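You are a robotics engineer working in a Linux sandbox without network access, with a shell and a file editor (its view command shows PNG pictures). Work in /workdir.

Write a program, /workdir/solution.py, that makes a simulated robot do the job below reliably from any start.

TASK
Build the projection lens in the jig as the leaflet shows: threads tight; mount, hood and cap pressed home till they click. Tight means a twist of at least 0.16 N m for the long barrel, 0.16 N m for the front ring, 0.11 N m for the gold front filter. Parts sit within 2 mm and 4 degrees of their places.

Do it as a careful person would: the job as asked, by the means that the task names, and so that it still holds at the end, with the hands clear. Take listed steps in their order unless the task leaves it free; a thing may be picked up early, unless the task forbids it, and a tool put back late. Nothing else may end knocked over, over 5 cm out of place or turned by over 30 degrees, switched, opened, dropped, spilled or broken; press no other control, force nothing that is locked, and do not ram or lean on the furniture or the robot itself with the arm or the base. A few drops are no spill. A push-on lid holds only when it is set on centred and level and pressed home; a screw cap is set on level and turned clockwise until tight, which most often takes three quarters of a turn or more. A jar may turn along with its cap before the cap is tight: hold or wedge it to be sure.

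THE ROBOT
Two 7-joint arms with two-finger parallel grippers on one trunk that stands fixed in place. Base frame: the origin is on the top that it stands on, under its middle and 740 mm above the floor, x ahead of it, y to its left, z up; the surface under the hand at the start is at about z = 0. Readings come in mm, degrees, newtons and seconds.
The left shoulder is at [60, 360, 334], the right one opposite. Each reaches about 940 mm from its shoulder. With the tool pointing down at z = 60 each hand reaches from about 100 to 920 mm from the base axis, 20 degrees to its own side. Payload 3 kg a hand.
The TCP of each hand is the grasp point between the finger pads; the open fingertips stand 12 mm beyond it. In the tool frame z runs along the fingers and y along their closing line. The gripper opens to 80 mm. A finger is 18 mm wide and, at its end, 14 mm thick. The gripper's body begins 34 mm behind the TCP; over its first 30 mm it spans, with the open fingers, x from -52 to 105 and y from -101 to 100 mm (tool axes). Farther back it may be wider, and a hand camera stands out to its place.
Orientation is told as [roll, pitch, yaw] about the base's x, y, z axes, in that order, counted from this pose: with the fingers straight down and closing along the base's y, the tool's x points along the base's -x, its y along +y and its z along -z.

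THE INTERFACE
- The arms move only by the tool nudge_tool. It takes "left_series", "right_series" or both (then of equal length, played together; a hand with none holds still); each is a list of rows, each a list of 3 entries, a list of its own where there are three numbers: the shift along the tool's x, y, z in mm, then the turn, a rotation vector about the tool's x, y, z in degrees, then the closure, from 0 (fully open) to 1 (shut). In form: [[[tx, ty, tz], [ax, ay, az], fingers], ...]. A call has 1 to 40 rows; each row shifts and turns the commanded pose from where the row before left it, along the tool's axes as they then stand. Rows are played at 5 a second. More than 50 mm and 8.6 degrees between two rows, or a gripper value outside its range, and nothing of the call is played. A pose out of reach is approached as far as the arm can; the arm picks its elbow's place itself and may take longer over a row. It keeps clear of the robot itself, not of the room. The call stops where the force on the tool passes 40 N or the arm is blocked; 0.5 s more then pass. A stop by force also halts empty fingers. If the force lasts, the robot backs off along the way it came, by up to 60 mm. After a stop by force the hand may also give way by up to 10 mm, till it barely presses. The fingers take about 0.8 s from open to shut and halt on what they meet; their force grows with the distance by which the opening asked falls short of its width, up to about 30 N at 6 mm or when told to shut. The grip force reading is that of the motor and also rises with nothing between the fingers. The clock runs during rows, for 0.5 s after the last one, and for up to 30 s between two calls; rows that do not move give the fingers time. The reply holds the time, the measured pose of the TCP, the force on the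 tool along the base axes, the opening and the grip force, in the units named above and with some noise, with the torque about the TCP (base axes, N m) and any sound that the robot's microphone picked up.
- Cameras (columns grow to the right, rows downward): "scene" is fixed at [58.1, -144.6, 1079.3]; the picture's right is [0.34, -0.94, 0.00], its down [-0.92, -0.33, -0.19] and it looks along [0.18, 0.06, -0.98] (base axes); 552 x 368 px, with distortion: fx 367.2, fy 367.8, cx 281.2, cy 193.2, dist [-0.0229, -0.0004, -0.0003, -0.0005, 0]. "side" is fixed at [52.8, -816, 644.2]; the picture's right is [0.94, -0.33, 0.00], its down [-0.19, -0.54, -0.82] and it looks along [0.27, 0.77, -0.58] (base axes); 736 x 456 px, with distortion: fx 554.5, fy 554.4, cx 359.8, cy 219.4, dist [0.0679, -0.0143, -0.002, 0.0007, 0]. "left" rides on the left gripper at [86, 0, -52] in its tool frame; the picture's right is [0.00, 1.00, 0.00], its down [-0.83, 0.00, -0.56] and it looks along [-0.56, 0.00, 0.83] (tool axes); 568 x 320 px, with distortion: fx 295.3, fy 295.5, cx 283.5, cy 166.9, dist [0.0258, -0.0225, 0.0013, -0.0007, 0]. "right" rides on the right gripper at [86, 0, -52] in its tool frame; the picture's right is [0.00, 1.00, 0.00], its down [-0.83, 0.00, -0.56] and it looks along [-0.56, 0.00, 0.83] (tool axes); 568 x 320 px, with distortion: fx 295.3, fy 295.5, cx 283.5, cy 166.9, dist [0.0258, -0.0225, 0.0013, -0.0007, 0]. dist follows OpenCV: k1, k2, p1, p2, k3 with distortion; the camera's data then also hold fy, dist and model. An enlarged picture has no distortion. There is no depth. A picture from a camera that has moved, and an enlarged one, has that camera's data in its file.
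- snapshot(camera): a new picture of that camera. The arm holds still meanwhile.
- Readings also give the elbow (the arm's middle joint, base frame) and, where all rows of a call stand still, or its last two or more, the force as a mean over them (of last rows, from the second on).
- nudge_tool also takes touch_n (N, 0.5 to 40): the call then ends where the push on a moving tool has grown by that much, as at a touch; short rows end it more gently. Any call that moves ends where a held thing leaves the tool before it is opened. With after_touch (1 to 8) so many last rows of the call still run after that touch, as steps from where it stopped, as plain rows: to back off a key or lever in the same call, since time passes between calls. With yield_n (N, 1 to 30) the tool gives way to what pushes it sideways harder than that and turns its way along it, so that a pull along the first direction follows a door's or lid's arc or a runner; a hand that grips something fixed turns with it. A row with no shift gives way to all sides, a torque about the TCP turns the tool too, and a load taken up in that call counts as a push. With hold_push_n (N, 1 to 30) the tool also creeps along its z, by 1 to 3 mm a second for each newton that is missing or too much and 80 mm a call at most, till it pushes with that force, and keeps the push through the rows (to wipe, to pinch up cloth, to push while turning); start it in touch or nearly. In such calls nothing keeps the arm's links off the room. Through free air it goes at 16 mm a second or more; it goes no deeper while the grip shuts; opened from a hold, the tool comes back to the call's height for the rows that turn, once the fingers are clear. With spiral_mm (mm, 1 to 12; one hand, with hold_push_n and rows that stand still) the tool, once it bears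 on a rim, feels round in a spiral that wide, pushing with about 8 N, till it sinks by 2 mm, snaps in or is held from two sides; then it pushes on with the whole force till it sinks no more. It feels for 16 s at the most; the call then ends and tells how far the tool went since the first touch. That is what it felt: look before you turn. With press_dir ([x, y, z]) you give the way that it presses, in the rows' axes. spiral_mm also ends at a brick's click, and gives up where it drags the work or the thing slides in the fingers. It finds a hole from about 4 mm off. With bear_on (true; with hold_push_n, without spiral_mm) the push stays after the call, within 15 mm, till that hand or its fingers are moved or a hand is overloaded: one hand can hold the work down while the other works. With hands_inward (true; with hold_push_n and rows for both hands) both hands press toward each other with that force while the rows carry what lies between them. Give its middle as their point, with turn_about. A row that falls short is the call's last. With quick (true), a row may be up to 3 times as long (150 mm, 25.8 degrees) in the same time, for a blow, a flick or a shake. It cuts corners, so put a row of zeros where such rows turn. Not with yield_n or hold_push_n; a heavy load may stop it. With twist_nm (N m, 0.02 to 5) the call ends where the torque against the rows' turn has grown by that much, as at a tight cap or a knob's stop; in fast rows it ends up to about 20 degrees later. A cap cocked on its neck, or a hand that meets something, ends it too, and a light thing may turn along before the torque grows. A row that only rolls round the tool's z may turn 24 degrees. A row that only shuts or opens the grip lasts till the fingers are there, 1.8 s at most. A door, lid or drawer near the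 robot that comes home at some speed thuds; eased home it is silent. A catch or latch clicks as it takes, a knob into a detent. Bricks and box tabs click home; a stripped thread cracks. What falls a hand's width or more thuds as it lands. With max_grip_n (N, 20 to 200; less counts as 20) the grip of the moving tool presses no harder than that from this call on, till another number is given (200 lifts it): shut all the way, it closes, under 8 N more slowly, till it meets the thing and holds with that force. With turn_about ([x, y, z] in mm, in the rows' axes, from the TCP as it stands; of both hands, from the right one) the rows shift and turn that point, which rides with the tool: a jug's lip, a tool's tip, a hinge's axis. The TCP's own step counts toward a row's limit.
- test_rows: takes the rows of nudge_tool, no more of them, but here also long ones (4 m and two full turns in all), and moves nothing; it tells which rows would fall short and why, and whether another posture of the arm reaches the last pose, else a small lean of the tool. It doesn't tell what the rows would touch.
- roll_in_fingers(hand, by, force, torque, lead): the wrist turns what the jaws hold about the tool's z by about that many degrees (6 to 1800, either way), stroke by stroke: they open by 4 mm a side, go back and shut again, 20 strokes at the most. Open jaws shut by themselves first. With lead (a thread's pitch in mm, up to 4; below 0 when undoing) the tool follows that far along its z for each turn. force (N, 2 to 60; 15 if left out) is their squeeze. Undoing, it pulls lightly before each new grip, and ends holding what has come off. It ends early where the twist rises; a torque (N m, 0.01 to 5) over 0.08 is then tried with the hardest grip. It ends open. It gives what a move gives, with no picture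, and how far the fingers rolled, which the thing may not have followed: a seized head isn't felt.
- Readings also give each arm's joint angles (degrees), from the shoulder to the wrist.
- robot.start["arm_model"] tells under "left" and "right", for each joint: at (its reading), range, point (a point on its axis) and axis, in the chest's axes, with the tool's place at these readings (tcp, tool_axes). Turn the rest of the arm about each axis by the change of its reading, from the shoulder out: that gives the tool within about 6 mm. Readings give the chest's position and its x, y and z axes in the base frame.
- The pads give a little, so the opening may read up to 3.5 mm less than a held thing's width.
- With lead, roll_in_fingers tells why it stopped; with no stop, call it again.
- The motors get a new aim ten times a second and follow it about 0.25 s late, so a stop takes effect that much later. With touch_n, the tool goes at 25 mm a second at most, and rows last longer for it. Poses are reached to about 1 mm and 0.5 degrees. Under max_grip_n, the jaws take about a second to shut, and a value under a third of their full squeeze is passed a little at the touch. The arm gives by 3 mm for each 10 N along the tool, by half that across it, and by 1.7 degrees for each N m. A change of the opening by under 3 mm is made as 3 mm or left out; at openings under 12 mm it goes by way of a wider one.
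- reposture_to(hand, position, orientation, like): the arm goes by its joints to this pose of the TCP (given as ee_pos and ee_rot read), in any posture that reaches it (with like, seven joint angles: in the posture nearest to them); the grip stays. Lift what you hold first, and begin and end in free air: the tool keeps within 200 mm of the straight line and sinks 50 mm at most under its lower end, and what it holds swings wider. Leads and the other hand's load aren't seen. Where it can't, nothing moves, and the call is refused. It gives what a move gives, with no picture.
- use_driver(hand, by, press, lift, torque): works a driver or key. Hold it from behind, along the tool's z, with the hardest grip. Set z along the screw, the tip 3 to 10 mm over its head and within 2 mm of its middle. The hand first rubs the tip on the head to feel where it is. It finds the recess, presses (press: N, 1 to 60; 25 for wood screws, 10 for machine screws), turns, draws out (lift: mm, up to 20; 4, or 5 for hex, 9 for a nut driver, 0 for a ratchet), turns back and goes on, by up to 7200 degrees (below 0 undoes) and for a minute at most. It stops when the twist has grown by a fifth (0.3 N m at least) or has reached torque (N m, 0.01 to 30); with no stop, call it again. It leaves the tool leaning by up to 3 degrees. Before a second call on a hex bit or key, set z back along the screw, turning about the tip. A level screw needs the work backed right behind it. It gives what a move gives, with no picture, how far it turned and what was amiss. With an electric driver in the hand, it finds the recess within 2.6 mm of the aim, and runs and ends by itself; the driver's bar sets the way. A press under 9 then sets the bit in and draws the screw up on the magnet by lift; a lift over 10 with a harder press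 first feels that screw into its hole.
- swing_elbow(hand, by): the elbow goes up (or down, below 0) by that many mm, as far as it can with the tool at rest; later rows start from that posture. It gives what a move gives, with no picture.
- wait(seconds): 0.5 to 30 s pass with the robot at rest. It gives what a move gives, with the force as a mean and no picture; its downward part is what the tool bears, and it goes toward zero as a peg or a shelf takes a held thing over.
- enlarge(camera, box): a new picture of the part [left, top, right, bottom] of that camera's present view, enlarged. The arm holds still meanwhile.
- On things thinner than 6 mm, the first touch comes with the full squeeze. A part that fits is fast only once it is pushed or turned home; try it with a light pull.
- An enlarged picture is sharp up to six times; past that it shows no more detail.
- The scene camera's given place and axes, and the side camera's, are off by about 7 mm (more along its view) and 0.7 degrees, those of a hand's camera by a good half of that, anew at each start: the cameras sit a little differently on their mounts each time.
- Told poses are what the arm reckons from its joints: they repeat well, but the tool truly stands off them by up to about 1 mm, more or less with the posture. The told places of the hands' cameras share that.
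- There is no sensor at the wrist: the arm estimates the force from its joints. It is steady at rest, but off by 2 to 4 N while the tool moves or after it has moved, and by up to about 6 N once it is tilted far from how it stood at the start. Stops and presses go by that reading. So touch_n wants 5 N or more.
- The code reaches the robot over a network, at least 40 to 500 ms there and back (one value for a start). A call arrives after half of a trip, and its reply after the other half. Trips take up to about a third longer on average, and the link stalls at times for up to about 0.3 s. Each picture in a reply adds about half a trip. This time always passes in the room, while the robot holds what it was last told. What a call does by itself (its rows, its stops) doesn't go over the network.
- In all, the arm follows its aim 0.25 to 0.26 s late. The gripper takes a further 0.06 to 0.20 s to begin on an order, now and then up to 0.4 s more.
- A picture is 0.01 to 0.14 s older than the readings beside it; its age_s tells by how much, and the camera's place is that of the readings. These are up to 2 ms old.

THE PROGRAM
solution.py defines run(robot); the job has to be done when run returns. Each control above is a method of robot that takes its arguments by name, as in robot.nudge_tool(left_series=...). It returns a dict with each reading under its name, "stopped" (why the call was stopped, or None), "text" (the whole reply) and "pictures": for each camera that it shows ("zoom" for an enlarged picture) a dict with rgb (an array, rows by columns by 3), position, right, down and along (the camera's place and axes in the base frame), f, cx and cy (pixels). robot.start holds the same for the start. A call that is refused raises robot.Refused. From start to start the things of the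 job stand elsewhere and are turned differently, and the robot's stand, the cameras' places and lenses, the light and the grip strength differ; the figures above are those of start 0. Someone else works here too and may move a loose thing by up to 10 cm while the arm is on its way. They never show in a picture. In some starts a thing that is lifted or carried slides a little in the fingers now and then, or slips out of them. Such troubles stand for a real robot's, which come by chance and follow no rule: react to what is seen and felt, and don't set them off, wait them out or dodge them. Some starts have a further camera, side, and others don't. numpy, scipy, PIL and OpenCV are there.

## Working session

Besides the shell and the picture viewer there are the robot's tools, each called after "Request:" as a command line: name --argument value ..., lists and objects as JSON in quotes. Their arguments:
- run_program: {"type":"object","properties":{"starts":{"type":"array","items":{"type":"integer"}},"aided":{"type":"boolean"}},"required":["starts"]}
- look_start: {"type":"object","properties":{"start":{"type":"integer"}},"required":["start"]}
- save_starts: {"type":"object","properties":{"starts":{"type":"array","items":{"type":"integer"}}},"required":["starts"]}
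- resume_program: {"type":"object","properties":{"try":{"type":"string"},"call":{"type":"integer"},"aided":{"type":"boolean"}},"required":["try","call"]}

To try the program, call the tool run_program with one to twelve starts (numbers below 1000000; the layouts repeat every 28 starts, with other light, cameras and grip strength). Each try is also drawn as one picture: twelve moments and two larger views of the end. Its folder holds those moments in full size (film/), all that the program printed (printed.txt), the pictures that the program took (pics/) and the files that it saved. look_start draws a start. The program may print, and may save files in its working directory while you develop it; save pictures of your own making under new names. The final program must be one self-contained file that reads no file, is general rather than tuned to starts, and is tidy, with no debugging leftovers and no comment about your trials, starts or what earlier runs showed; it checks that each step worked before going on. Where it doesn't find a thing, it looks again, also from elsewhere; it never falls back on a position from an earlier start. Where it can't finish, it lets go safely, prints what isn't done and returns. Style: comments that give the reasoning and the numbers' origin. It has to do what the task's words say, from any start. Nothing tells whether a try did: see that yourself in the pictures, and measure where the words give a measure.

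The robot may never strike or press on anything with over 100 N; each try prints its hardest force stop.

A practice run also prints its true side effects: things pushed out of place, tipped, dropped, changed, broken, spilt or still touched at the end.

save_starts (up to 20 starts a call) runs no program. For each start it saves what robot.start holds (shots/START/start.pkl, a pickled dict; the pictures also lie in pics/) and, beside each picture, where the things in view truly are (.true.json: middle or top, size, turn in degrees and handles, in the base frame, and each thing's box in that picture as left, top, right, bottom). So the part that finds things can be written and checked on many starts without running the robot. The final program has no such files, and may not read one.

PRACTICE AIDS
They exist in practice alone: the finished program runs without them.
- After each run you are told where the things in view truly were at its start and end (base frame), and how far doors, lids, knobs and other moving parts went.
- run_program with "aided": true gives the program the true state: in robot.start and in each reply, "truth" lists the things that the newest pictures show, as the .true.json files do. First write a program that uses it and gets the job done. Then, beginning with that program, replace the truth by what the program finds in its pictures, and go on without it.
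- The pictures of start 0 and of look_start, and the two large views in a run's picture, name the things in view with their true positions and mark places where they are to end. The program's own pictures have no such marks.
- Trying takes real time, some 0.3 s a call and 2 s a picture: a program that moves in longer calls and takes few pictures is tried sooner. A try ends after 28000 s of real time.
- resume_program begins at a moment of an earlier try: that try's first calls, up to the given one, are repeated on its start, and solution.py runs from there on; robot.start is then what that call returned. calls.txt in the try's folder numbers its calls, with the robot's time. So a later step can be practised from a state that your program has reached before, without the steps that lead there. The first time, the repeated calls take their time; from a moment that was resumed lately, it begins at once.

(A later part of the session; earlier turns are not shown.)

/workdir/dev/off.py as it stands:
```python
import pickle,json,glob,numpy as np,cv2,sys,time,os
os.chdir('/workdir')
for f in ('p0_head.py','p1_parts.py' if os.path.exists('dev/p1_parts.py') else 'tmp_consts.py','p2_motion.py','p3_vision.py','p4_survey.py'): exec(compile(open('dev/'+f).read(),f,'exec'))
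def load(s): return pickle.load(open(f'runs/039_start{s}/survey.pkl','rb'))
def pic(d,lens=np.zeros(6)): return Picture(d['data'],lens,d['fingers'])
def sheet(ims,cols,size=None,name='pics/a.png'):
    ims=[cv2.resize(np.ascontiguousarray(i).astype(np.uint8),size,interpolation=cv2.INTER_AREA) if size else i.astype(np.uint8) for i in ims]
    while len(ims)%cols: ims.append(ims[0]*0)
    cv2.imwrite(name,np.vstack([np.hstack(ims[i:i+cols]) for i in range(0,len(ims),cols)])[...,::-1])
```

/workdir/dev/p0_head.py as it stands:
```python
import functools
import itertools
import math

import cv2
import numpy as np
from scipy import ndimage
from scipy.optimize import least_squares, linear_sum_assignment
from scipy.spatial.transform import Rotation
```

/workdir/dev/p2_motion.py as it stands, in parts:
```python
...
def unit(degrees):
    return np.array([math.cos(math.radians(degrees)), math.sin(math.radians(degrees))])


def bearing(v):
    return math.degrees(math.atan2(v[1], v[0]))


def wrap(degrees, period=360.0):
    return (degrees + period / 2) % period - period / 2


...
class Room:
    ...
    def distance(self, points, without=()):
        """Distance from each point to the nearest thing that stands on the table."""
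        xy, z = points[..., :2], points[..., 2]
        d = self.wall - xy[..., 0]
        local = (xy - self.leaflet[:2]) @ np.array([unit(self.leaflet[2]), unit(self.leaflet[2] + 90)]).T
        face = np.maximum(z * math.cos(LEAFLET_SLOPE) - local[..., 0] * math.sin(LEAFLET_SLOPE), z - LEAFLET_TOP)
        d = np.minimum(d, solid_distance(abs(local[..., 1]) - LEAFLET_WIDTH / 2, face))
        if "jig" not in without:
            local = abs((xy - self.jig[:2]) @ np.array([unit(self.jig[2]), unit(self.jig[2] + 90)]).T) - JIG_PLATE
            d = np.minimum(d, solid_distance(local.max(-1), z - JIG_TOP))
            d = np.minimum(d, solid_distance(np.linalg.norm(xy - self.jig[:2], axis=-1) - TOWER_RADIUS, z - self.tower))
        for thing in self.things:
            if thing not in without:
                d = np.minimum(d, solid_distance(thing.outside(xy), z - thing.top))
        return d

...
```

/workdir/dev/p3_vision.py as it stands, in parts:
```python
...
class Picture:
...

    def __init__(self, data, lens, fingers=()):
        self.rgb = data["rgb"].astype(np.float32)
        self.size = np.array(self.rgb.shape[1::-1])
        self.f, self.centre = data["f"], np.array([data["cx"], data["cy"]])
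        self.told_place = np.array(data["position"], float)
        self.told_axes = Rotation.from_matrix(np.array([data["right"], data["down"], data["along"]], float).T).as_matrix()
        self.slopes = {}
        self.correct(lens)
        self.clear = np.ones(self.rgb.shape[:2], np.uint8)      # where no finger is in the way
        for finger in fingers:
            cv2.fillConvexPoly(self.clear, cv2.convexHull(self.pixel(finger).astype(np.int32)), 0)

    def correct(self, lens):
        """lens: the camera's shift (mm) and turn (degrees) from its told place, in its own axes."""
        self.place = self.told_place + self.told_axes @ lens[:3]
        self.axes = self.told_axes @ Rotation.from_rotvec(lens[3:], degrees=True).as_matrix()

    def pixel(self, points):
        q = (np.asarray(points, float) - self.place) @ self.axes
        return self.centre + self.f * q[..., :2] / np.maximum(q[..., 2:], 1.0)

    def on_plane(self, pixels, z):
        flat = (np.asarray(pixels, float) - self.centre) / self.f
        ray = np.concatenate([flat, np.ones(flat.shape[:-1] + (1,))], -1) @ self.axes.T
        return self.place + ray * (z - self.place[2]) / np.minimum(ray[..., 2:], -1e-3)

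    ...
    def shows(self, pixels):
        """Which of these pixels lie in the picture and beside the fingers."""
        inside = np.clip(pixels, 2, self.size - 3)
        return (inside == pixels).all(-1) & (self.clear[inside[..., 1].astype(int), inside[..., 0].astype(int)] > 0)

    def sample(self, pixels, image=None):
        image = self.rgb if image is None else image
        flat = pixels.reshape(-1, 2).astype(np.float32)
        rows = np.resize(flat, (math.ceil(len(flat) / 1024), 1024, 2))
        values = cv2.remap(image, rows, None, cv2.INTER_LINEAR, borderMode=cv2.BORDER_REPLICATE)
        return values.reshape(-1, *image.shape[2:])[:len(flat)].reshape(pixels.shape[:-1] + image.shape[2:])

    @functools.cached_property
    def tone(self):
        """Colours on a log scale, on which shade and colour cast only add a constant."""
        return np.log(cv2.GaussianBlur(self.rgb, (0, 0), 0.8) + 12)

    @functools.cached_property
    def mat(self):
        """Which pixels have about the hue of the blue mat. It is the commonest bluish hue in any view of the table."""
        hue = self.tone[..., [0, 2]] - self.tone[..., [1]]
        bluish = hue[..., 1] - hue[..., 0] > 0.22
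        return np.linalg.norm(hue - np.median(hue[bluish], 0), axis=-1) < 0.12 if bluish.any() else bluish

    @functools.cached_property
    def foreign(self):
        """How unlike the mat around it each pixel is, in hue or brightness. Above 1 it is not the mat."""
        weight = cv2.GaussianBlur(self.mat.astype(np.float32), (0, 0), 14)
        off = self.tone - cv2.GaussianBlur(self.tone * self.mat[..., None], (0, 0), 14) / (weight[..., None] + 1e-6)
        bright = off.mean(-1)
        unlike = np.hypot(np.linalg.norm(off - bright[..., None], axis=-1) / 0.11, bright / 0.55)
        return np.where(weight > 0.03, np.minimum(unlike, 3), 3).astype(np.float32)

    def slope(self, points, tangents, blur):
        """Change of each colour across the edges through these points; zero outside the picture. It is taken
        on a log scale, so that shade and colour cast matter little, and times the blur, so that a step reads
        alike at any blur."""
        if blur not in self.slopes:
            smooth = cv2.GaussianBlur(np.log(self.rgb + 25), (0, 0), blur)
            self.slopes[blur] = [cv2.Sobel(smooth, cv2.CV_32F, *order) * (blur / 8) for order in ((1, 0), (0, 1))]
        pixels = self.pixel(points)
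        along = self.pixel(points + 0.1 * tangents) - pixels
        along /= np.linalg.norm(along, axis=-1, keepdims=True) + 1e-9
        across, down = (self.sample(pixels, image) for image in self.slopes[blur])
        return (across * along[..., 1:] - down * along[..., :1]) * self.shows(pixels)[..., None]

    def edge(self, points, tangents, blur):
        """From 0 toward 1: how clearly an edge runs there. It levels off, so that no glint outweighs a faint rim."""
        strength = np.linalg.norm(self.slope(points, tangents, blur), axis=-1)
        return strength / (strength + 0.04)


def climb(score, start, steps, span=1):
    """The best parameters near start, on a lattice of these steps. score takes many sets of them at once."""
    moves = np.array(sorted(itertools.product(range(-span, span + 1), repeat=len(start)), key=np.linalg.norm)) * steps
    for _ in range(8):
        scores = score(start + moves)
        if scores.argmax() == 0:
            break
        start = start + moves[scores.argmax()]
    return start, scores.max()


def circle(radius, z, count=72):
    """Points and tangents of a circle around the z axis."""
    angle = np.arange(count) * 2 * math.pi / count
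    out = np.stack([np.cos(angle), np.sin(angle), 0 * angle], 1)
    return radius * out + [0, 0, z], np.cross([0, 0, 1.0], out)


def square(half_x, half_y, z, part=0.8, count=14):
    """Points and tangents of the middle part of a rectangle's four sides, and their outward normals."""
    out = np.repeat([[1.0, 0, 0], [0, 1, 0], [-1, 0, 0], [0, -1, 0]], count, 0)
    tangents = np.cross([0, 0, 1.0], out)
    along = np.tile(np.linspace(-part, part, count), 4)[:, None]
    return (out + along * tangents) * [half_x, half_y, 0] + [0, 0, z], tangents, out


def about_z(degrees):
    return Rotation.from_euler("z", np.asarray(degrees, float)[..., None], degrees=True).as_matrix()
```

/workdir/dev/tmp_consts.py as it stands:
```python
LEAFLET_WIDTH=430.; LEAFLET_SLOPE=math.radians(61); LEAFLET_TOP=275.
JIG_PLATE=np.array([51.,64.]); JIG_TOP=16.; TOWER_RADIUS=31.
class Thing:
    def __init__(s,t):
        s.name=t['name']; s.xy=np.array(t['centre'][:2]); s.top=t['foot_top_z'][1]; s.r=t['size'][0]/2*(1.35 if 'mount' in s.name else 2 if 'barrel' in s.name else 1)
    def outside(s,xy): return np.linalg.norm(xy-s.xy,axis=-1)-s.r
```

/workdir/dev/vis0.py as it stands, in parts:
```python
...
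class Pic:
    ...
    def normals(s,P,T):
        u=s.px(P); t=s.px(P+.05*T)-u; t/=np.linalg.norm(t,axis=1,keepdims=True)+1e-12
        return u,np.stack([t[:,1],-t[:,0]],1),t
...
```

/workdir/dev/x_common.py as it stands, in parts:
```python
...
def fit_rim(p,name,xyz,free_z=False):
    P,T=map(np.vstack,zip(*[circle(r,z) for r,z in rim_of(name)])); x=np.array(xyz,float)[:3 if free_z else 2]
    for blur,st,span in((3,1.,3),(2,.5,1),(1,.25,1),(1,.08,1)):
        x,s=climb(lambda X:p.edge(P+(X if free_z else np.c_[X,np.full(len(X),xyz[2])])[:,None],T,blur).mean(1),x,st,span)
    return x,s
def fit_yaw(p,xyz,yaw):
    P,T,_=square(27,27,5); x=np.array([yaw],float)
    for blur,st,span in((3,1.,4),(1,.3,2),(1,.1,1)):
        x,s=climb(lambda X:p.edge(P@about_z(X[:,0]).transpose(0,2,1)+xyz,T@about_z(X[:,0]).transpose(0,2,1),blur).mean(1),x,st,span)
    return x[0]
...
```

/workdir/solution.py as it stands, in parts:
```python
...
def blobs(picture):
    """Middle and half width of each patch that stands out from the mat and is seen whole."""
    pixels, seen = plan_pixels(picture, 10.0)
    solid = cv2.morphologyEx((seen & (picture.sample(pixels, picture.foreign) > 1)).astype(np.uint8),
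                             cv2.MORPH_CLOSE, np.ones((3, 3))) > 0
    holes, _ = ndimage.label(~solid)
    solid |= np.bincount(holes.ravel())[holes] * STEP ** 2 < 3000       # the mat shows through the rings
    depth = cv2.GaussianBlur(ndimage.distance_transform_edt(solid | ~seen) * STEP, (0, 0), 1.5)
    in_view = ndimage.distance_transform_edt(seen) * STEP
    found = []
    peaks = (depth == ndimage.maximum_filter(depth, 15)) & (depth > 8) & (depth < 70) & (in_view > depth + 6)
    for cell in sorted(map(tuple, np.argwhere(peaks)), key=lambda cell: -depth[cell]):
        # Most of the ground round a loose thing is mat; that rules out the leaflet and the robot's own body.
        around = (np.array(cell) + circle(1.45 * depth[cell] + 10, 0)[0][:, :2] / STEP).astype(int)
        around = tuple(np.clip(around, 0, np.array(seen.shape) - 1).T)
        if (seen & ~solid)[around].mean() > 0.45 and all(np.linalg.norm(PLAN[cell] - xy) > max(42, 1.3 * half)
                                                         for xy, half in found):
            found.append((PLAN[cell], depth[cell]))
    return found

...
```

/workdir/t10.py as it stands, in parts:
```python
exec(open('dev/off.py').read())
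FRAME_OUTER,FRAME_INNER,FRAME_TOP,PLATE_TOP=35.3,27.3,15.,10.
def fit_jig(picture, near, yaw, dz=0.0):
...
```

View /workdir/pics/a.png

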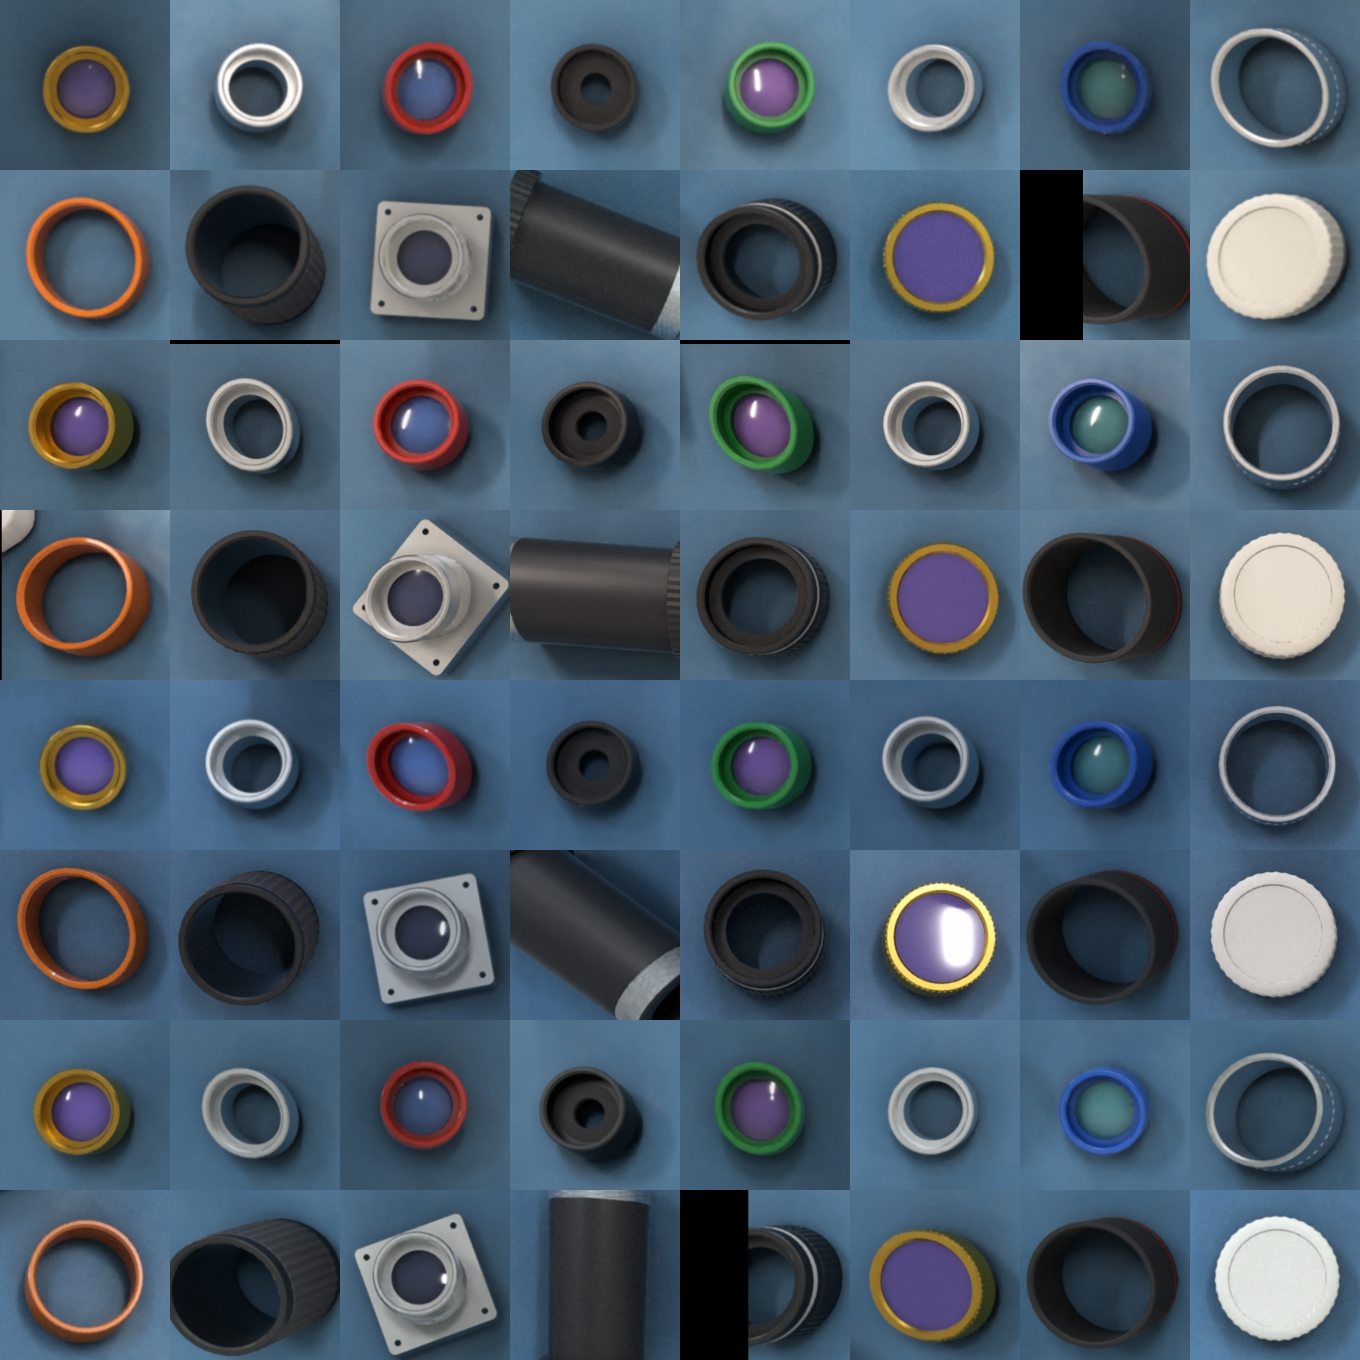

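```bash
cd /workdir; sed -i 's/FRAME_TOP,PLATE_TOP=35.3,27.3,15.,10./FRAME_TOP,PLATE_TOP=35.3,27.3,16.,10./' t10.py; python3 t10.py 1 >/dev/null; cp t10.py old/t10_cal.py; cat > t11.py <<'EOF'
exec(open('dev/off.py').read())
exec(open('dev/x_common.py').read().split("RIM=")[1].split("def fit_yaw")[0].join(["RIM=",""]))
cal=pickle.load(open('cal.pkl','rb')); print(np.mean([x[8] for x in cal.values()]),np.mean([x[9] for x in cal.values()]))
G={}
for s in range(100,110):
    S,T=load(s)
    for t in T:
        if 'barrel' in t['name']: continue
        for d in S:
            if d['tag']=='part' and np.linalg.norm(d['xy']-t['centre'][:2])<25:
                c=cal[s,d['arm']]; p=pic(d,c[:6]); xy,sc=fit_rim(p,t['name'],[*t['centre'][:2],0.]); 
                if np.linalg.norm(xy-t['centre'][:2])>4: continue
                rs=np.arange(4,32,.2); zs=np.arange(0,t['size'][2]+4,.5)
                o,tg=circle(1,0,36); P=o[None,None]*rs[None,:,None,None]+np.r_[xy,0]+zs[:,None,None,None]*[0,0,1]
                e=p.edge(P,tg,1.2); G.setdefault(t['name'],[]).append((e.mean(-1),xy-t['centre'][:2],sc))
ims=[]
for k,v in G.items():
    m=np.mean([a for a,_,_ in v],0); e=np.array([a for _,a,_ in v]); pk=np.argwhere((m==ndimage.maximum_filter(m,(9,5)))&(m>.42))
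    print(k[:12],len(v),'sd',e.std(0).round(2),'sc %.2f'%np.mean([a for _,_,a in v]),sorted([(round(4+.2*j,1),float(.5*i),round(float(m[i,j]),2)) for i,j in pk.tolist()],key=lambda a:-a[2])[:6])
EOF
python3 t11.py
```

```text
16.364120118321715 -3.443033462105456e-05
gold lens ce 30 sd [1.26 1.09] sc 0.80 [(13.8, 12.0, 0.87), (20.0, 16.0, 0.87), (17.4, 15.5, 0.78), (16.6, 17.0, 0.75), (18.4, 19.5, 0.75), (20.0, 5.5, 0.72)]
spacer ring 51 sd [1.56 1.32] sc 0.75 [(13.8, 9.5, 0.88), (19.8, 14.0, 0.86), (13.0, 2.5, 0.74), (20.4, 7.0, 0.72), (17.8, 14.5, 0.71), (16.6, 0.0, 0.62)]
red lens cel 22 sd [1.63 1.27] sc 0.78 [(13.8, 11.5, 0.83), (20.0, 16.0, 0.83), (16.8, 16.0, 0.81), (19.2, 3.0, 0.76), (20.2, 5.5, 0.76), (16.6, 9.5, 0.72)]
aperture sto 29 sd [1.25 1.2 ] sc 0.76 [(7.0, 9.0, 0.8), (20.0, 14.0, 0.79), (17.2, 13.5, 0.78), (19.8, 4.5, 0.69), (14.2, 10.0, 0.51), (4.0, 15.5, 0.5)]
green lens c 32 sd [1.38 1.23] sc 0.74 [(17.0, 15.5, 0.82), (13.8, 11.5, 0.79), (20.0, 16.0, 0.78), (19.6, 4.0, 0.7)]
blue lens ce 31 sd [1.22 1.23] sc 0.71 [(17.0, 15.5, 0.8), (13.8, 11.5, 0.73), (20.0, 16.0, 0.73), (13.0, 9.5, 0.71), (19.8, 4.5, 0.69), (18.4, 19.5, 0.64)]
aperture rin 27 sd [1.29 1.56] sc 0.90 [(23.8, 15.0, 0.91), (26.8, 16.0, 0.9), (23.6, 2.0, 0.78), (25.4, 18.5, 0.76), (27.8, 8.5, 0.75), (26.4, 0.0, 0.66)]
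orange trim  18 sd [1.44 1.55] sc 0.86 [(23.6, 11.0, 0.88), (26.8, 11.5, 0.87), (23.2, 3.0, 0.78), (27.4, 3.0, 0.77), (25.6, 14.0, 0.77), (25.0, 8.0, 0.76)]
ribbed focus 24 sd [1.19 1.62] sc 0.77 [(23.8, 42.5, 0.8), (27.6, 43.5, 0.77), (27.8, 1.0, 0.55), (24.4, 0.0, 0.53), (28.4, 6.5, 0.53), (22.6, 31.5, 0.48)]
square lens  27 sd [1.41 1.32] sc 0.71 [(12.8, 14.5, 0.88), (19.0, 19.0, 0.76), (20.4, 14.0, 0.65), (16.8, 19.5, 0.65), (20.4, 8.0, 0.63), (16.4, 2.0, 0.53)]
front ring 26 sd [1.4  1.57] sc 0.75 [(17.8, 16.0, 0.79), (26.8, 21.0, 0.79), (27.6, 15.5, 0.75), (23.8, 20.0, 0.75), (25.8, 12.5, 0.74), (26.4, 15.5, 0.73)]
gold front f 21 sd [1.25 1.49] sc 0.86 [(21.0, 13.0, 0.87), (25.6, 13.0, 0.87), (26.0, 6.0, 0.72), (23.4, 7.5, 0.65)]
lens hood 27 sd [1.03 1.37] sc 0.73 [(26.4, 27.0, 0.78), (29.2, 28.0, 0.73), (29.0, 0.0, 0.62), (27.0, 0.0, 0.6), (29.8, 6.5, 0.6), (30.0, 20.5, 0.51)]
white lens c 20 sd [1.48 1.62] sc 0.65 [(28.8, 14.0, 0.87), (29.2, 7.5, 0.68), (22.8, 14.5, 0.45)]
```

```bash
cd /workdir; sed -i 's/FRAME_TOP,PLATE_TOP=35.3,27.3,16.,10./FRAME_TOP,PLATE_TOP=35.3,27.3,16.4,10.4/' t10.py; python3 t10.py 1 >/dev/null; cp t10.py old/t10_cal.py; cat > t11.py <<'EOF'
exec(open('dev/off.py').read())
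exec(open('dev/x_common.py').read().split("RIM=")[1].split("def fit_yaw")[0].join(["RIM=",""]))
cal=pickle.load(open('cal.pkl','rb'))
PR={'cell':[(18.4,16.4),(8,12)],'spacer':[(18.4,14.4),(3,9)],'stop':[(18.4,14.4),(11,9)],'aperture ring':[(25.3,15.8),(8,0)],'orange':[(25.2,11.2),(8,0)],'focus':[(25.7,43.5),(20,43)],'mount':[(18.2,19.8),(7,15)],'front ring':[(25.3,21),(20,16.3)],'filter':[(23.3,13.5),(15,13)],'hood':[(27.8,28),(8,0)],'cap':[(26,14.8),(15,14.5)]}
G={}
def feat(v): return np.array([v.mean(),v[0]-v[1],v[2]-v[1]])
for s in range(100,110):
    S,T=load(s)
    for t in T:
        for d in S:
            if d['tag']=='part' and np.linalg.norm(d['xy']-t['centre'][:2])<25:
                c=cal[s,d['arm']]; p=pic(d,c[:6]); m=np.median(p.tone[p.mat],0)
                if 'barrel' in t['name']:
                    u=np.r_[unit(t['yaw']),0]; w=np.cross([0,0,1],u); PP=[np.array([t['centre']+u*k+w*j+[0,0,math.sqrt(23.5**2-j*j)] for k in ks for j in(-15,-7,0,7,15)]) for ks in((-25,0,25),(41.5,))]
                else:
                    xy,sc=fit_rim(p,t['name'],[*t['centre'][:2],0.]); PP=[circle(r,z)[0]+np.r_[xy,0] for r,z in [v for k,v in PR.items() if k in t['name']][0]]
                G.setdefault(t['name'],[]).append(np.concatenate([feat(np.median(p.sample(p.pixel(P),p.tone),0)-m) for P in PP]))
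np.set_printoptions(suppress=True,linewidth=200)
for k,v in G.items(): print(k[:13].ljust(13),np.median(v,0).round(2),np.std(v,0).round(2))
EOF
python3 t11.py
```

```text
gold lens cel [-0.    0.53 -1.01 -0.02  0.44  0.27] [0.14 0.05 0.04 0.05 0.02 0.04]
spacer ring   [ 0.48  0.3  -0.21 -0.45  0.05 -0.02] [0.15 0.02 0.01 0.11 0.03 0.01]
red lens cell [-0.18  1.19 -0.27 -0.08  0.11  0.16] [0.14 0.16 0.04 0.05 0.04 0.04]
aperture stop [-0.56  0.3  -0.19 -0.76  0.31 -0.19] [0.1  0.01 0.01 0.05 0.01 0.01]
green lens ce [-0.18 -0.42 -0.75 -0.04  0.51  0.22] [0.06 0.06 0.04 0.05 0.02 0.03]
blue lens cel [-0.09 -0.11  0.36 -0.05 -0.09 -0.16] [0.09 0.05 0.03 0.06 0.03 0.01]
aperture ring [ 0.52  0.3  -0.21 -0.26  0.04 -0.01] [0.1  0.02 0.01 0.07 0.02 0.01]
orange trim r [-0.02  0.86 -0.91 -0.13  0.04 -0.01] [0.12 0.06 0.17 0.06 0.02 0.01]
ribbed focus  [-0.58  0.31 -0.2  -1.26  0.06 -0.03] [0.14 0.04 0.03 0.19 0.05 0.02]
square lens m [ 0.47  0.29 -0.21 -0.27  0.23  0.01] [0.12 0.02 0.01 0.06 0.02 0.03]
long barrel   [-0.6   0.3  -0.2   0.37  0.3  -0.21] [0.07 0.01 0.02 0.28 0.01 0.02]
front ring    [-0.55  0.3  -0.2  -0.72  0.3  -0.2 ] [0.09 0.01 0.01 0.12 0.01 0.01]
gold front fi [-0.07  0.53 -1.03 -0.08  0.42  0.3 ] [0.23 0.06 0.11 0.12 0.03 0.08]
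lens hood     [-0.55  0.3  -0.19 -0.66  0.06 -0.03] [0.05 0.01 0.01 0.09 0.02 0.03]
white lens ca [ 0.58  0.32 -0.25  0.58  0.32 -0.25] [0.03 0.01 0.01 0.03 0.01 0.01]
```

```bash
cd /workdir; cat > dev/p0_head.py <<'EOF'
"""Builds the projection lens in its jig, in the order that the leaflet shows.

The hand cameras find the parts, the jig and the leaflet, and each camera is calibrated on the jig. Every part
is looked at again just before it is gripped, lowered by touch, and measured once it is in place. Clicks are
counted by ear and threads are tightened by torque. Units are mm, degrees, N and N m, in the base frame.
"""

import dataclasses
import functools
import itertools
import math

import cv2
import numpy as np
from scipy import ndimage
from scipy.optimize import least_squares
from scipy.spatial.transform import Rotation

EOF
cat > dev/p1_parts.py <<'EOF'
# --------------------------------------------------------------------------- the things of the job

# Sizes and colours are measured in calibrated close-ups. A colour is told against the blue mat beside it, so
# that light and colour cast drop out: log brightness, log red over green, log blue over green.
BLACK, SILVER, WHITE = (-0.60, 0.30, -0.20), (0.48, 0.30, -0.21), (0.58, 0.32, -0.25)
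GOLD, RED, ORANGE = (0.0, 0.53, -1.02), (-0.18, 1.19, -0.27), (0.0, 0.86, -0.91)
GREEN, BLUE = (-0.18, -0.42, -0.75), (-0.09, -0.11, 0.36)
PURPLE_GLASS, BLUE_GLASS = (-0.05, 0.45, 0.26), (-0.08, 0.11, 0.16)
TEAL_GLASS, GREY_GLASS = (-0.05, -0.09, -0.16), (-0.27, 0.23, 0.01)
SHADE, DEEP_SHADE = (-0.35, 0.05, -0.02), (-0.95, 0.06, -0.03)      # the mat, seen through a ring


@dataclasses.dataclass(frozen=True)
class Part:
    """Heights count from the part's foot as it stands on the table, which is also how it goes into the lens."""
    name: str
    joint: str          # how it is put on: stack, slide, screw or click
    radius: float
    height: float
    grip: float         # height of the TCP; the fingertips then stay clear of whatever the part sits on
    width: float        # what the jaws read on it
    seat: float         # height of its foot in the finished lens
    travel: float       # how far above that it first comes to rest: on its thread or on its catch
    rims: tuple         # radius and height of the circles that show as edges from above
    paint: tuple        # radius, height and colour of circles on its faces


def cell(name, seat, colour, glass):
    return Part(name, "stack", 20, 16.5, 16.5, 39.2, seat, 0, ((20, 16), (17.5, 16.4), (16.8, 15.6), (13.8, 11.6)),
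                ((18.4, 16.4, colour), (8, 12, glass)))


def spacer(seat):
    return Part("spacer ring", "stack", 20, 14.5, 16.5, 39.2, seat, 0, ((19.9, 14), (17.6, 14.4), (13.8, 9.5)),
                ((18.4, 14.4, SILVER), (3, 9, SHADE)))


MOUNT = Part("square mount", "click", 20, 20, 19, 39.2, 10, 1.3, ((19.2, 19.2), (16.8, 19.4), (12.8, 14.6)),
             ((18.2, 19.8, SILVER), (7, 15, GREY_GLASS), (24.5, 5, SILVER)))
BARREL = Part("long barrel", "screw", 27, 95, 80, 46.6, 17.5, 3, ((23.3, 94.5), (17.5, 94.5)), ((20.5, 95, BLACK),))
FILTER = Part("gold front filter", "screw", 26, 14, 17.5, 50.9, 116, 1.7, ((25.6, 13), (21, 13)),
              ((23.3, 13.5, GOLD), (15, 13, PURPLE_GLASS)))
HOOD = Part("lens hood", "click", 29.5, 28, 22, 58.5, 120, 1.5, ((29.2, 27.8), (26.3, 27.2)),
            ((27.8, 28, BLACK), (8, 0, DEEP_SHADE)))
CAP = Part("white cap", "click", 29, 15, 18, 57.2, 142, 1.3, ((28.8, 14), (22.8, 14.5)), ((26, 14.8, WHITE), (15, 14.5, WHITE)))

# The leaflet's steps 2 to 17. Each cell and spacer has a spigot that sinks 4.5 mm into the one below.
STEPS = (
    MOUNT,
    cell("gold cell", 25.5, GOLD, PURPLE_GLASS),
    spacer(37.5),
    cell("red cell", 47.5, RED, BLUE_GLASS),
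    Part("aperture stop", "stack", 20, 14.5, 16.5, 39.2, 59.5, 0, ((20, 14), (17.2, 13.6), (7, 9.1)),
         ((18.4, 14.4, BLACK), (11, 9, BLACK))),
    cell("green cell", 69.5, GREEN, PURPLE_GLASS),
    spacer(81.5),
    cell("blue cell", 91.5, BLUE, TEAL_GLASS),
    BARREL,
    Part("aperture ring", "slide", 27.5, 16, 15, 53.2, 27, 0, ((26.8, 15.8), (23.8, 15.1)), ((25.3, 15.8, SILVER), (8, 0, SHADE))),
    Part("orange trim ring", "slide", 27.5, 11, 14, 53.2, 43, 0, ((26.8, 11.2), (23.7, 10.8)), ((25.2, 11, ORANGE), (8, 0, SHADE))),
    Part("focus ring", "slide", 28, 44, 38, 55.3, 54, 0, ((27.6, 43.4), (23.8, 42.6)), ((25.7, 43.5, BLACK), (8, 10, DEEP_SHADE))),
    Part("front ring", "screw", 27.5, 21, 18, 53.8, 99, 3, ((26.8, 20.9), (23.5, 20.3), (17.8, 16.2)),
         ((25.3, 21, BLACK), (20, 16.3, BLACK))),
    FILTER,
    HOOD,
    CAP,
)

# The barrel on its side rests on the flange and on the far end of the tube, so its axis dips toward that end.
LYING_BARREL = dataclasses.replace(BARREL, height=54, grip=25, rims=(), paint=())
TUBE_RADIUS, FLANGE_LENGTH, BAND_LENGTH, BARREL_DIP = 23.7, 9.5, 12.0, 2.0
MOUNT_HALF, MOUNT_PLATE = 27.0, 5.0

JIG_PLATE = np.array([54.0, 64.0])                  # half sizes
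PLATE_TOP, FRAME_TOP = 10.4, 16.4
FRAME_OUTER, FRAME_INNER = 35.3, 27.3               # half sizes of the pale frame round the pocket
TOWER_RADIUS = 31.0
LEAFLET_WIDTH, LEAFLET_TOP, LEAFLET_SLOPE = 420.0, 275.0, math.radians(61)

EOF
python3 - <<'EOF'
s=open('dev/p2_motion.py').read()
s=s.replace("LEAFLET_WIDTH / 2, face))","LEAFLET_WIDTH / 2 - 5, face))").replace("z - JIG_TOP","z - FRAME_TOP")
open('dev/p2_motion.py','w').write(s)
s=open('dev/p3_vision.py').read()
s=s.replace("lens, fingers=()):","lens, screens=()):").replace("# where no finger is in the way","# where nothing screens the view").replace("for finger in fingers:","for screen in screens:").replace("self.pixel(finger)","self.pixel(screen)").replace("lie in the picture and beside the fingers","lie in the picture and are not screened")
s=s.replace('''    def slope(self, points''','''    @functools.cached_property
    def mat_tone(self):
        return np.median(self.tone[self.mat], 0) if self.mat.any() else np.zeros(3)

    def colour(self, points):
        """The colour at these points, in the terms of the table of parts; NaN where they are not seen."""
        pixels = self.pixel(points)
        tone = self.sample(pixels, self.tone) - self.mat_tone
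        colour = np.concatenate([tone.mean(-1, keepdims=True), tone[..., [0, 2]] - tone[..., [1]]], -1)
        return np.where(self.shows(pixels)[..., None], colour, np.nan)

    def slope(self, points''')
open('dev/p3_vision.py','w').write(s)
EOF
cat > dev/p4_survey.py <<'EOF'


# --------------------------------------------------------------------------- fitting shapes to a picture

def carried(points, poses):
    """Points of a shape at each of many poses (x, y, z, yaw)."""
    return points @ about_z(poses[:, 3]).transpose(0, 2, 1) + poses[:, None, :3]


def edge_score(picture, points, tangents, blur):
    def score(poses):
        return picture.edge(carried(points, poses), carried(tangents, poses * [0, 0, 0, 1]), blur).mean(1)
    return score


def unlikeness(colours, wanted):
    """0 for the wanted colour, 1 for another or none. Brightness counts less, since metal and shade vary it."""
    off = np.linalg.norm((colours - wanted) / [1.3, 0.45, 0.45], axis=-1)
    return np.minimum(np.nan_to_num(off, nan=1.0), 1.0)


def outline(part, eye):
    """The edges that a camera sees on a part; eye is the camera's place in the part's own axes."""
    if part is LYING_BARREL:
        half, axis = BARREL.height / 2, np.array([0, 0, part.grip])
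        facing = math.atan2(eye[2] - axis[2], eye[1])
        grazing = math.acos(min(1.0, TUBE_RADIUS / math.hypot(eye[1], eye[2] - axis[2])))
        along, arc = np.linspace(FLANGE_LENGTH - half, half, 24), facing + np.linspace(-1.1, 1.1, 16)
        pieces = [(along, TUBE_RADIUS, np.full(24, facing + side * grazing), True) for side in (-1, 1)]
        pieces += [(np.full(16, at), radius, arc, False) for at, radius in
                   ((-half, BARREL.radius), (half - BAND_LENGTH, TUBE_RADIUS), (half, TUBE_RADIUS))]
        dip = Rotation.from_euler("y", BARREL_DIP, degrees=True).as_matrix()
        points = np.vstack([np.c_[at, r * np.cos(angle), r * np.sin(angle)] for at, r, angle, _ in pieces])
        tangents = np.vstack([np.tile([1.0, 0, 0], (len(at), 1)) if straight else np.c_[0 * at, -np.sin(angle), np.cos(angle)]
                              for at, _, angle, straight in pieces])
        return points @ dip.T + axis, tangents @ dip.T
    shapes = [circle(radius, z, 48) for radius, z in part.rims]
    if part is MOUNT:
        shapes.append(square(MOUNT_HALF, MOUNT_PLATE, 24)[:2])
    return tuple(map(np.vstack, zip(*shapes)))


def patches(part):
    """Points on a part's faces, and their colours."""
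    if part is LYING_BARREL:
        def strip(alongs):
            return np.array([(u, v, part.grip + math.sqrt(TUBE_RADIUS ** 2 - v * v)) for u in alongs for v in (-14, -7, 0, 7, 14)])
        return [(strip((-42, -30, -18)), BLACK), (strip((0, 15, 29)), BLACK), (strip((39, 44)), SILVER)]
    return [(circle(radius, z, 24)[0], colour) for radius, z, colour in part.paint]


def fit(picture, part, near, reach, turn=180.0):
    """The pose (x, y, z, yaw) of a part, at most reach mm and turn degrees from near, and how clear its edges are."""
    pose = np.array(near, float)
    turns = part is LYING_BARREL or part is MOUNT
    if part is LYING_BARREL and turn > 10:
        # Edges alone cannot tell its ends apart; the black tube and the silver band can.
        def painted(poses):
            return -sum(unlikeness(picture.colour(carried(points, poses)), colour).mean(1) for points, colour in patches(part))
        pose = climb(painted, pose, (5, 5, 0, 10), (reach // 5, reach // 5, 0, turn // 10), rounds=1)[0]
        reach = turn = 6
    points, tangents = outline(part, (picture.place - pose[:3]) @ about_z(pose[3]))
    blur = round(min(4.0, max(1.0, 0.8 * picture.scale(pose[:3]))))
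    rough = edge_score(picture, points[::2], tangents[::2], blur)
    pose = climb(rough, pose, (1.3, 1.3, 0, 0), math.ceil(reach / 1.3), rounds=1)[0]
    if turns:
        pose = climb(rough, pose, (1, 1, 0, 2), (1, 1, 0, math.ceil(min(turn, 45) / 2)), rounds=2)[0]
    for blur, step in ((max(1.0, blur / 2), 0.45), (1.0, 0.15), (1.0, 0.06)):
        pose, score = climb(edge_score(picture, points, tangents, blur), pose, np.array([1, 1, 0, 2 * turns]) * step)
    return pose, score


def misfit(picture, part, pose, score):
    """How badly a fitted part agrees with the picture, by its edges and its colours. A true one has well under 1."""
    colours = [unlikeness(picture.colour(carried(points, pose[None])[0]), colour) for points, colour in patches(part)]
    return (1 - score) + 1.5 * np.mean([np.median(off) for off in colours])


def fit_jig(picture, near):
    """The jig's pose in this one picture, from both rims of the pale frame round its pocket."""
    outer, inner = square(FRAME_OUTER, 0, 14), square(FRAME_INNER, 0, 14)
    points, tangents, walls = (np.vstack([a, sign * b]) for a, b, sign in zip(outer, inner, (1, -1, -1)))
    # Where the camera sees a wall of the frame, the pale patch ends at that wall's foot, else at its top.
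    facing = (((picture.place - near[:3]) @ about_z(near[3]) - points) * walls).sum(1) > 0
    points[:, 2] = np.where(facing, PLATE_TOP, FRAME_TOP)

    def paler_inside(blur):
        def score(poses):
            step = picture.slope(carried(points, poses), carried(tangents, poses * [0, 0, 0, 1]), blur)[..., 0]
            return (step / (abs(step) + 0.04)).mean(1)
        return score

    pose = climb(paler_inside(4), near, (1.5, 1.5, 0, 3), (10, 10, 0, 1), rounds=1)[0]
    for blur, step in ((4, 1.2), (2, 0.4), (1.2, 0.15), (1.2, 0.05)):
        pose, score = climb(paler_inside(blur), pose, np.array([1, 1, 1.5, 1]) * step)
    return pose, score


def calibrate(pictures, near):
    """How the camera sits on the hand (see Picture) and where the jig stands as this arm reckons, from views of
    the jig from several sides: only the true mounting makes them all agree. Also the remaining error, in mm."""
    fits = [(picture, *fit_jig(picture, near)) for picture in pictures]
    views = [(picture, (pose[:3] + [0, 0, FRAME_TOP] - picture.place) @ picture.axes, np.r_[unit(pose[3]), 0] @ picture.axes)
             for picture, pose, score in fits if score > 0.4]
    if len(views) < 4:
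        return np.zeros(6), near, math.inf

    def errors(guess):
        lens, jig, scale = guess[:6], guess[6:10], guess[10]
        found = [0.02 * lens[:3], 0.2 * lens[3:], [30 * scale]]        # all are known to be small
        for picture, place, side in views:
            picture.correct(lens)
            off = (jig[:3] + [0, 0, FRAME_TOP] - picture.place) @ picture.axes - place * (1 + scale)
            ray = place / np.linalg.norm(place)
            found += [off - 0.6 * ray * (off @ ray), [0.7 * wrap(bearing(picture.axes @ side) - jig[3])]]  # depth is vaguer
        return np.concatenate(found)

    best = least_squares(errors, np.r_[np.zeros(6), near, 0], loss="soft_l1", f_scale=0.5)
    return best.x[:6], best.x[6:10], math.sqrt(np.mean(best.fun ** 2))


# --------------------------------------------------------------------------- the table seen from above

STEP = 2.0                      # mm for each cell of the plan
PLAN = np.stack(np.meshgrid(np.arange(-100, 860, STEP), np.arange(-760, 761, STEP), indexing="ij"), -1)


def plan_of(picture, z):
    """Which cells of the plan, at that height, the picture shows, and which of them are not mat."""
    pixels = picture.pixel(np.dstack([PLAN, np.full(PLAN.shape[:2], z)]))
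    seen = picture.shows(pixels)
    return seen, seen & (picture.sample(pixels, picture.foreign) > 1)


def on_plan(plan, xy):
    cells = np.clip(np.rint((xy - PLAN[0, 0]) / STEP).astype(int), 0, np.array(plan.shape) - 1)
    return plan[cells[..., 0], cells[..., 1]]


def blobs(picture):
    """Middle and half width of each patch that stands out from the mat and is seen whole."""
    seen, solid = plan_of(picture, 10.0)
    solid = cv2.morphologyEx(solid.astype(np.uint8), cv2.MORPH_CLOSE, np.ones((3, 3))) > 0
    holes = ndimage.label(~solid)[0]
    solid |= np.bincount(holes.ravel())[holes] * STEP ** 2 < 3000       # the mat shows through the rings
    depth = cv2.GaussianBlur(ndimage.distance_transform_edt(solid | ~seen) * STEP, (0, 0), 1.5)
    in_view = ndimage.distance_transform_edt(seen) * STEP
    peaks = (depth == ndimage.maximum_filter(depth, 15)) & (depth > 8) & (depth < 70) & (in_view > depth + 6)
    found = []
    for half, xy in sorted(zip(depth[peaks], PLAN[peaks]), key=lambda peak: -peak[0]):
        # Much of the ground round a loose thing is mat; that rules out the leaflet and the robot's own body.
        around = on_plan(seen & ~solid, xy + circle(1.45 * half + 10, 0, 48)[0][:, :2])
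        if around.mean() > 0.45 and all(np.linalg.norm(xy - other) > max(42, 1.3 * size) for other, size in found):
            found.append((xy, half))
    return found


def furniture(overviews):
    """The table's corners, the leaflet's foot (x, y, z, yaw) and the rough pose of the jig, or None for the jig."""
    seen, solid = np.sum([plan_of(picture, 0.0) for picture in overviews], 0)
    share = np.where(seen > 0, solid / np.maximum(seen, 1), 0.5)
    pieces = ndimage.label(ndimage.binary_opening(share < 0.4, iterations=3))[0]
    table = np.percentile(PLAN[pieces == np.bincount(pieces.ravel())[1:].argmax() + 1], (0.3, 99.7), axis=0)

    def contrast(inside, outside):
        return lambda poses: (on_plan(share, carried(inside, poses)[..., :2]).mean(1)
                              - on_plan(share, carried(outside, poses)[..., :2]).mean(1))

    # The leaflet leans back, so only the strip at its foot lies where the plan shows it.
    foot = np.linspace(-1, 1, 41)[:, None] * [0, LEAFLET_WIDTH / 2 - 6, 0]
    ends = np.array([[x, side * (LEAFLET_WIDTH / 2 + y), 0] for x in (6, 14) for y in (8, 16, 30, 45) for side in (-1, 1)])
    edge = contrast(foot + [7, 0, 0], np.vstack([foot - [7, 0, 0], ends]))
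    leaflet = climb(edge, np.array([table[1, 0] - 200, 0, 0, 0]), (8, 12, 0, 2.5), (18, 30, 0, 5), rounds=1)[0]
    leaflet = climb(edge, leaflet, (2, 2, 0, 0.5), 3)[0]

    large = [xy for picture in overviews for xy, half in blobs(picture) if 0.8 < half / JIG_PLATE[0] < 1.2]
    if not large:
        return table, leaflet, None
    rim = square(1, 0, 14)[0]
    plate = contrast(rim * np.r_[JIG_PLATE - 5, 0], rim * np.r_[JIG_PLATE + 5, 0])
    return table, leaflet, climb(plate, np.r_[np.median(large, 0), 0, 0], (3, 3, 0, 3), (5, 5, 0, 30), rounds=1)[0]


class Thing:
    """A loose part on the table, or, with no part, a patch that fits none and is only kept clear of."""

    def __init__(self, part, pose):
        self.part, self.pose = part, pose
        self.top = part.height if part else LYING_BARREL.height

    def outside(self, xy):
        """How far these places lie outside its outline."""
        local = abs((xy - self.pose[:2]) @ about_z(self.pose[3])[:2, :2])
        if self.part is LYING_BARREL:
            return (local - [BARREL.height / 2, BARREL.radius]).max(-1)
        if self.part is MOUNT:
            return local.max(-1) - MOUNT_HALF
        return np.linalg.norm(local, axis=-1) - (self.part.radius if self.part else TOWER_RADIUS)


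def identify(sightings, parts):
    """The things on the table. sightings: a close-up, the middle and the half width of each patch."""
    shapes = {part.name: part for part in parts}.values()
    guesses = []
    for picture, xy, half in sightings:
        for part in itertools.chain(shapes, [LYING_BARREL] * (BARREL in parts)):
            if -9 < half - part.radius < 14:
                # A patch's middle is that of the outline, which lies at half the part's height.
                middle = picture.on_plane(picture.pixel([*xy, 10.0]), part.height / 2)
                pose, score = fit(picture, part, np.r_[middle[:2], 0, 0], 45 if part is LYING_BARREL else 10)
                guesses.append((misfit(picture, part, pose, score), Thing(part, pose)))
    things, wanted = [], [part.name for part in parts]
    for cost, thing in sorted(guesses, key=lambda guess: guess[0]):
        if cost < MISFIT and thing.part.name in wanted and all(other.outside(thing.pose[:2]) > 10 for other in things):
            things.append(thing)
            wanted.remove(thing.part.name)
    for _, xy, _ in sightings:
        if all(thing.outside(xy) > 0.6 * thing.top for thing in things):
            things.append(Thing(None, np.r_[xy, 0, 0]))
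    return things
MISFIT=1.0
EOF
python3 - <<'EOF'
s=open('/workdir/dev/p3_vision.py').read()
a=s.index('def climb'); b=s.index('def circle')
s=s[:a]+'''def climb(score, start, steps, spans=1, rounds=8):
    """The best parameters near start, on a lattice of these steps that reaches so many of them either way.
    score takes many sets of parameters at once."""
    spans = np.broadcast_to(spans, len(start)).astype(int) * (np.array(steps) != 0)
    moves = np.stack(np.meshgrid(*(np.arange(-span, span + 1) for span in spans)), -1).reshape(-1, len(start))
    moves = moves[np.argsort(np.linalg.norm(moves, axis=1))] * steps
    for _ in range(rounds):
        scores = score(start + moves)
        start = start + moves[scores.argmax()]
        if scores.argmax() == 0:
            break
    return start, scores.max()


'''+s[b:]
s=s.replace("def circle(radius, z, count=72):","def circle(radius, z, count):")
a=s.index('def square'); b=s.index('def about_z')
s=s[:a]+'''def square(half, z, count):
    """Points and tangents on the four sides of a square, short of its corners, and their outward normals."""
    out = np.repeat([[1.0, 0, 0], [0, 1, 0], [-1, 0, 0], [0, -1, 0]], count, 0)
    tangents = np.cross([0, 0, 1.0], out)
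    return half * (out + np.tile(np.linspace(-0.8, 0.8, count), 4)[:, None] * tangents) + [0, 0, z], tangents, out


'''+s[b:]
open('/workdir/dev/p3_vision.py','w').write(s)
EOF
cat > t11.py <<'EOF'
exec(open('dev/off.py').read())
NAME={'gold lens cell':'gold cell','red lens cell':'red cell','green lens cell':'green cell','blue lens cell':'blue cell','ribbed focus ring':'focus ring','square lens mount':'square mount','white lens cap':'white cap'}
_m=misfit; REC=[]
def misfit(p,part,pose,score):
    c=_m(p,part,pose,score); REC.append((part,pose,c,score)); return c
TR={};FA={}
for s in range(100,110):
    S,T=load(s); t0=time.time(); ov=[pic(d) for d in S if d['tag']=='over']
    table,leaf,jig=furniture(ov); t1=time.time(); lens={}
    for h in('left','right'):
        lens[h],J,rms=calibrate([pic(d) for d in S if d['tag']=='jig' and d['arm']==h],jig)
    t2=time.time(); REC.clear()
    things=identify([(pic(d,lens[d['arm']]),d['xy'],d['half']) for d in S if d['tag']=='part'],STEPS)
    err=[]
    for t in T:
        n=NAME.get(t['name'],t['name']); m=[th for th in things if th.part and th.part.name==n]
        if not m: print('MISSING',n); continue
        th=min(m,key=lambda th:np.linalg.norm(th.pose[:2]-t['centre'][:2])); e=np.linalg.norm(th.pose[:2]-t['centre'][:2]); err.append(e)
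        if e>5: print('OFF',n,e)
        if 'barrel' in n: by=wrap(th.pose[3]-t['yaw'])
        if 'mount' in n: my=wrap(th.pose[3]-t['yaw'],90)
    for part,pose,c,sc in REC:
        t=min(T,key=lambda t:np.linalg.norm(pose[:2]-t['centre'][:2])); n=NAME.get(t['name'],t['name'])
        if n==part.name and part is not BARREL: TR.setdefault(n,[]).append(c)
        else: FA.setdefault(part.name+('|' if part is BARREL else ''),[]).append((round(float(c),2),n[:9]))
    print(s,table.round().ravel(),leaf.round(1),jig,J.round(1),'%.2f'%rms,len(things),'emax %.1f by %.1f my %.1f'%(max(err),by,my),'t %.1f %.1f %.1f'%(t1-t0,t2-t1,time.time()-t2))
for n in FA: print(n.ljust(18),np.percentile(TR[n],(50,90,100)).round(2) if n in TR else '',sorted(FA[n])[:3])
EOF
python3 t11.py
```

```text
Traceback (most recent call last):
  File "/workdir/t11.py", line 13, in <module>
    things=identify([(pic(d,lens[d['arm']]),d['xy'],d['half']) for d in S if d['tag']=='part'],STEPS)
  File "p4_survey.py", line 210, in identify
  File "p4_survey.py", line 62, in fit
  File "p4_survey.py", line 26, in outline
    print(s,table.round().ravel(),leaf.round(1),jig,J.round(1),'%.2f'%rms,len(things),'emax %.1f by %.1f my %.1f'%(max(err),by,my),'t %.1f %.1f %.1f'%(t1-t0,t2-t1,time.time()-t2))
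                            ^^^^^^
IndexError: index 2 is out of bounds for axis 0 with size 1
```

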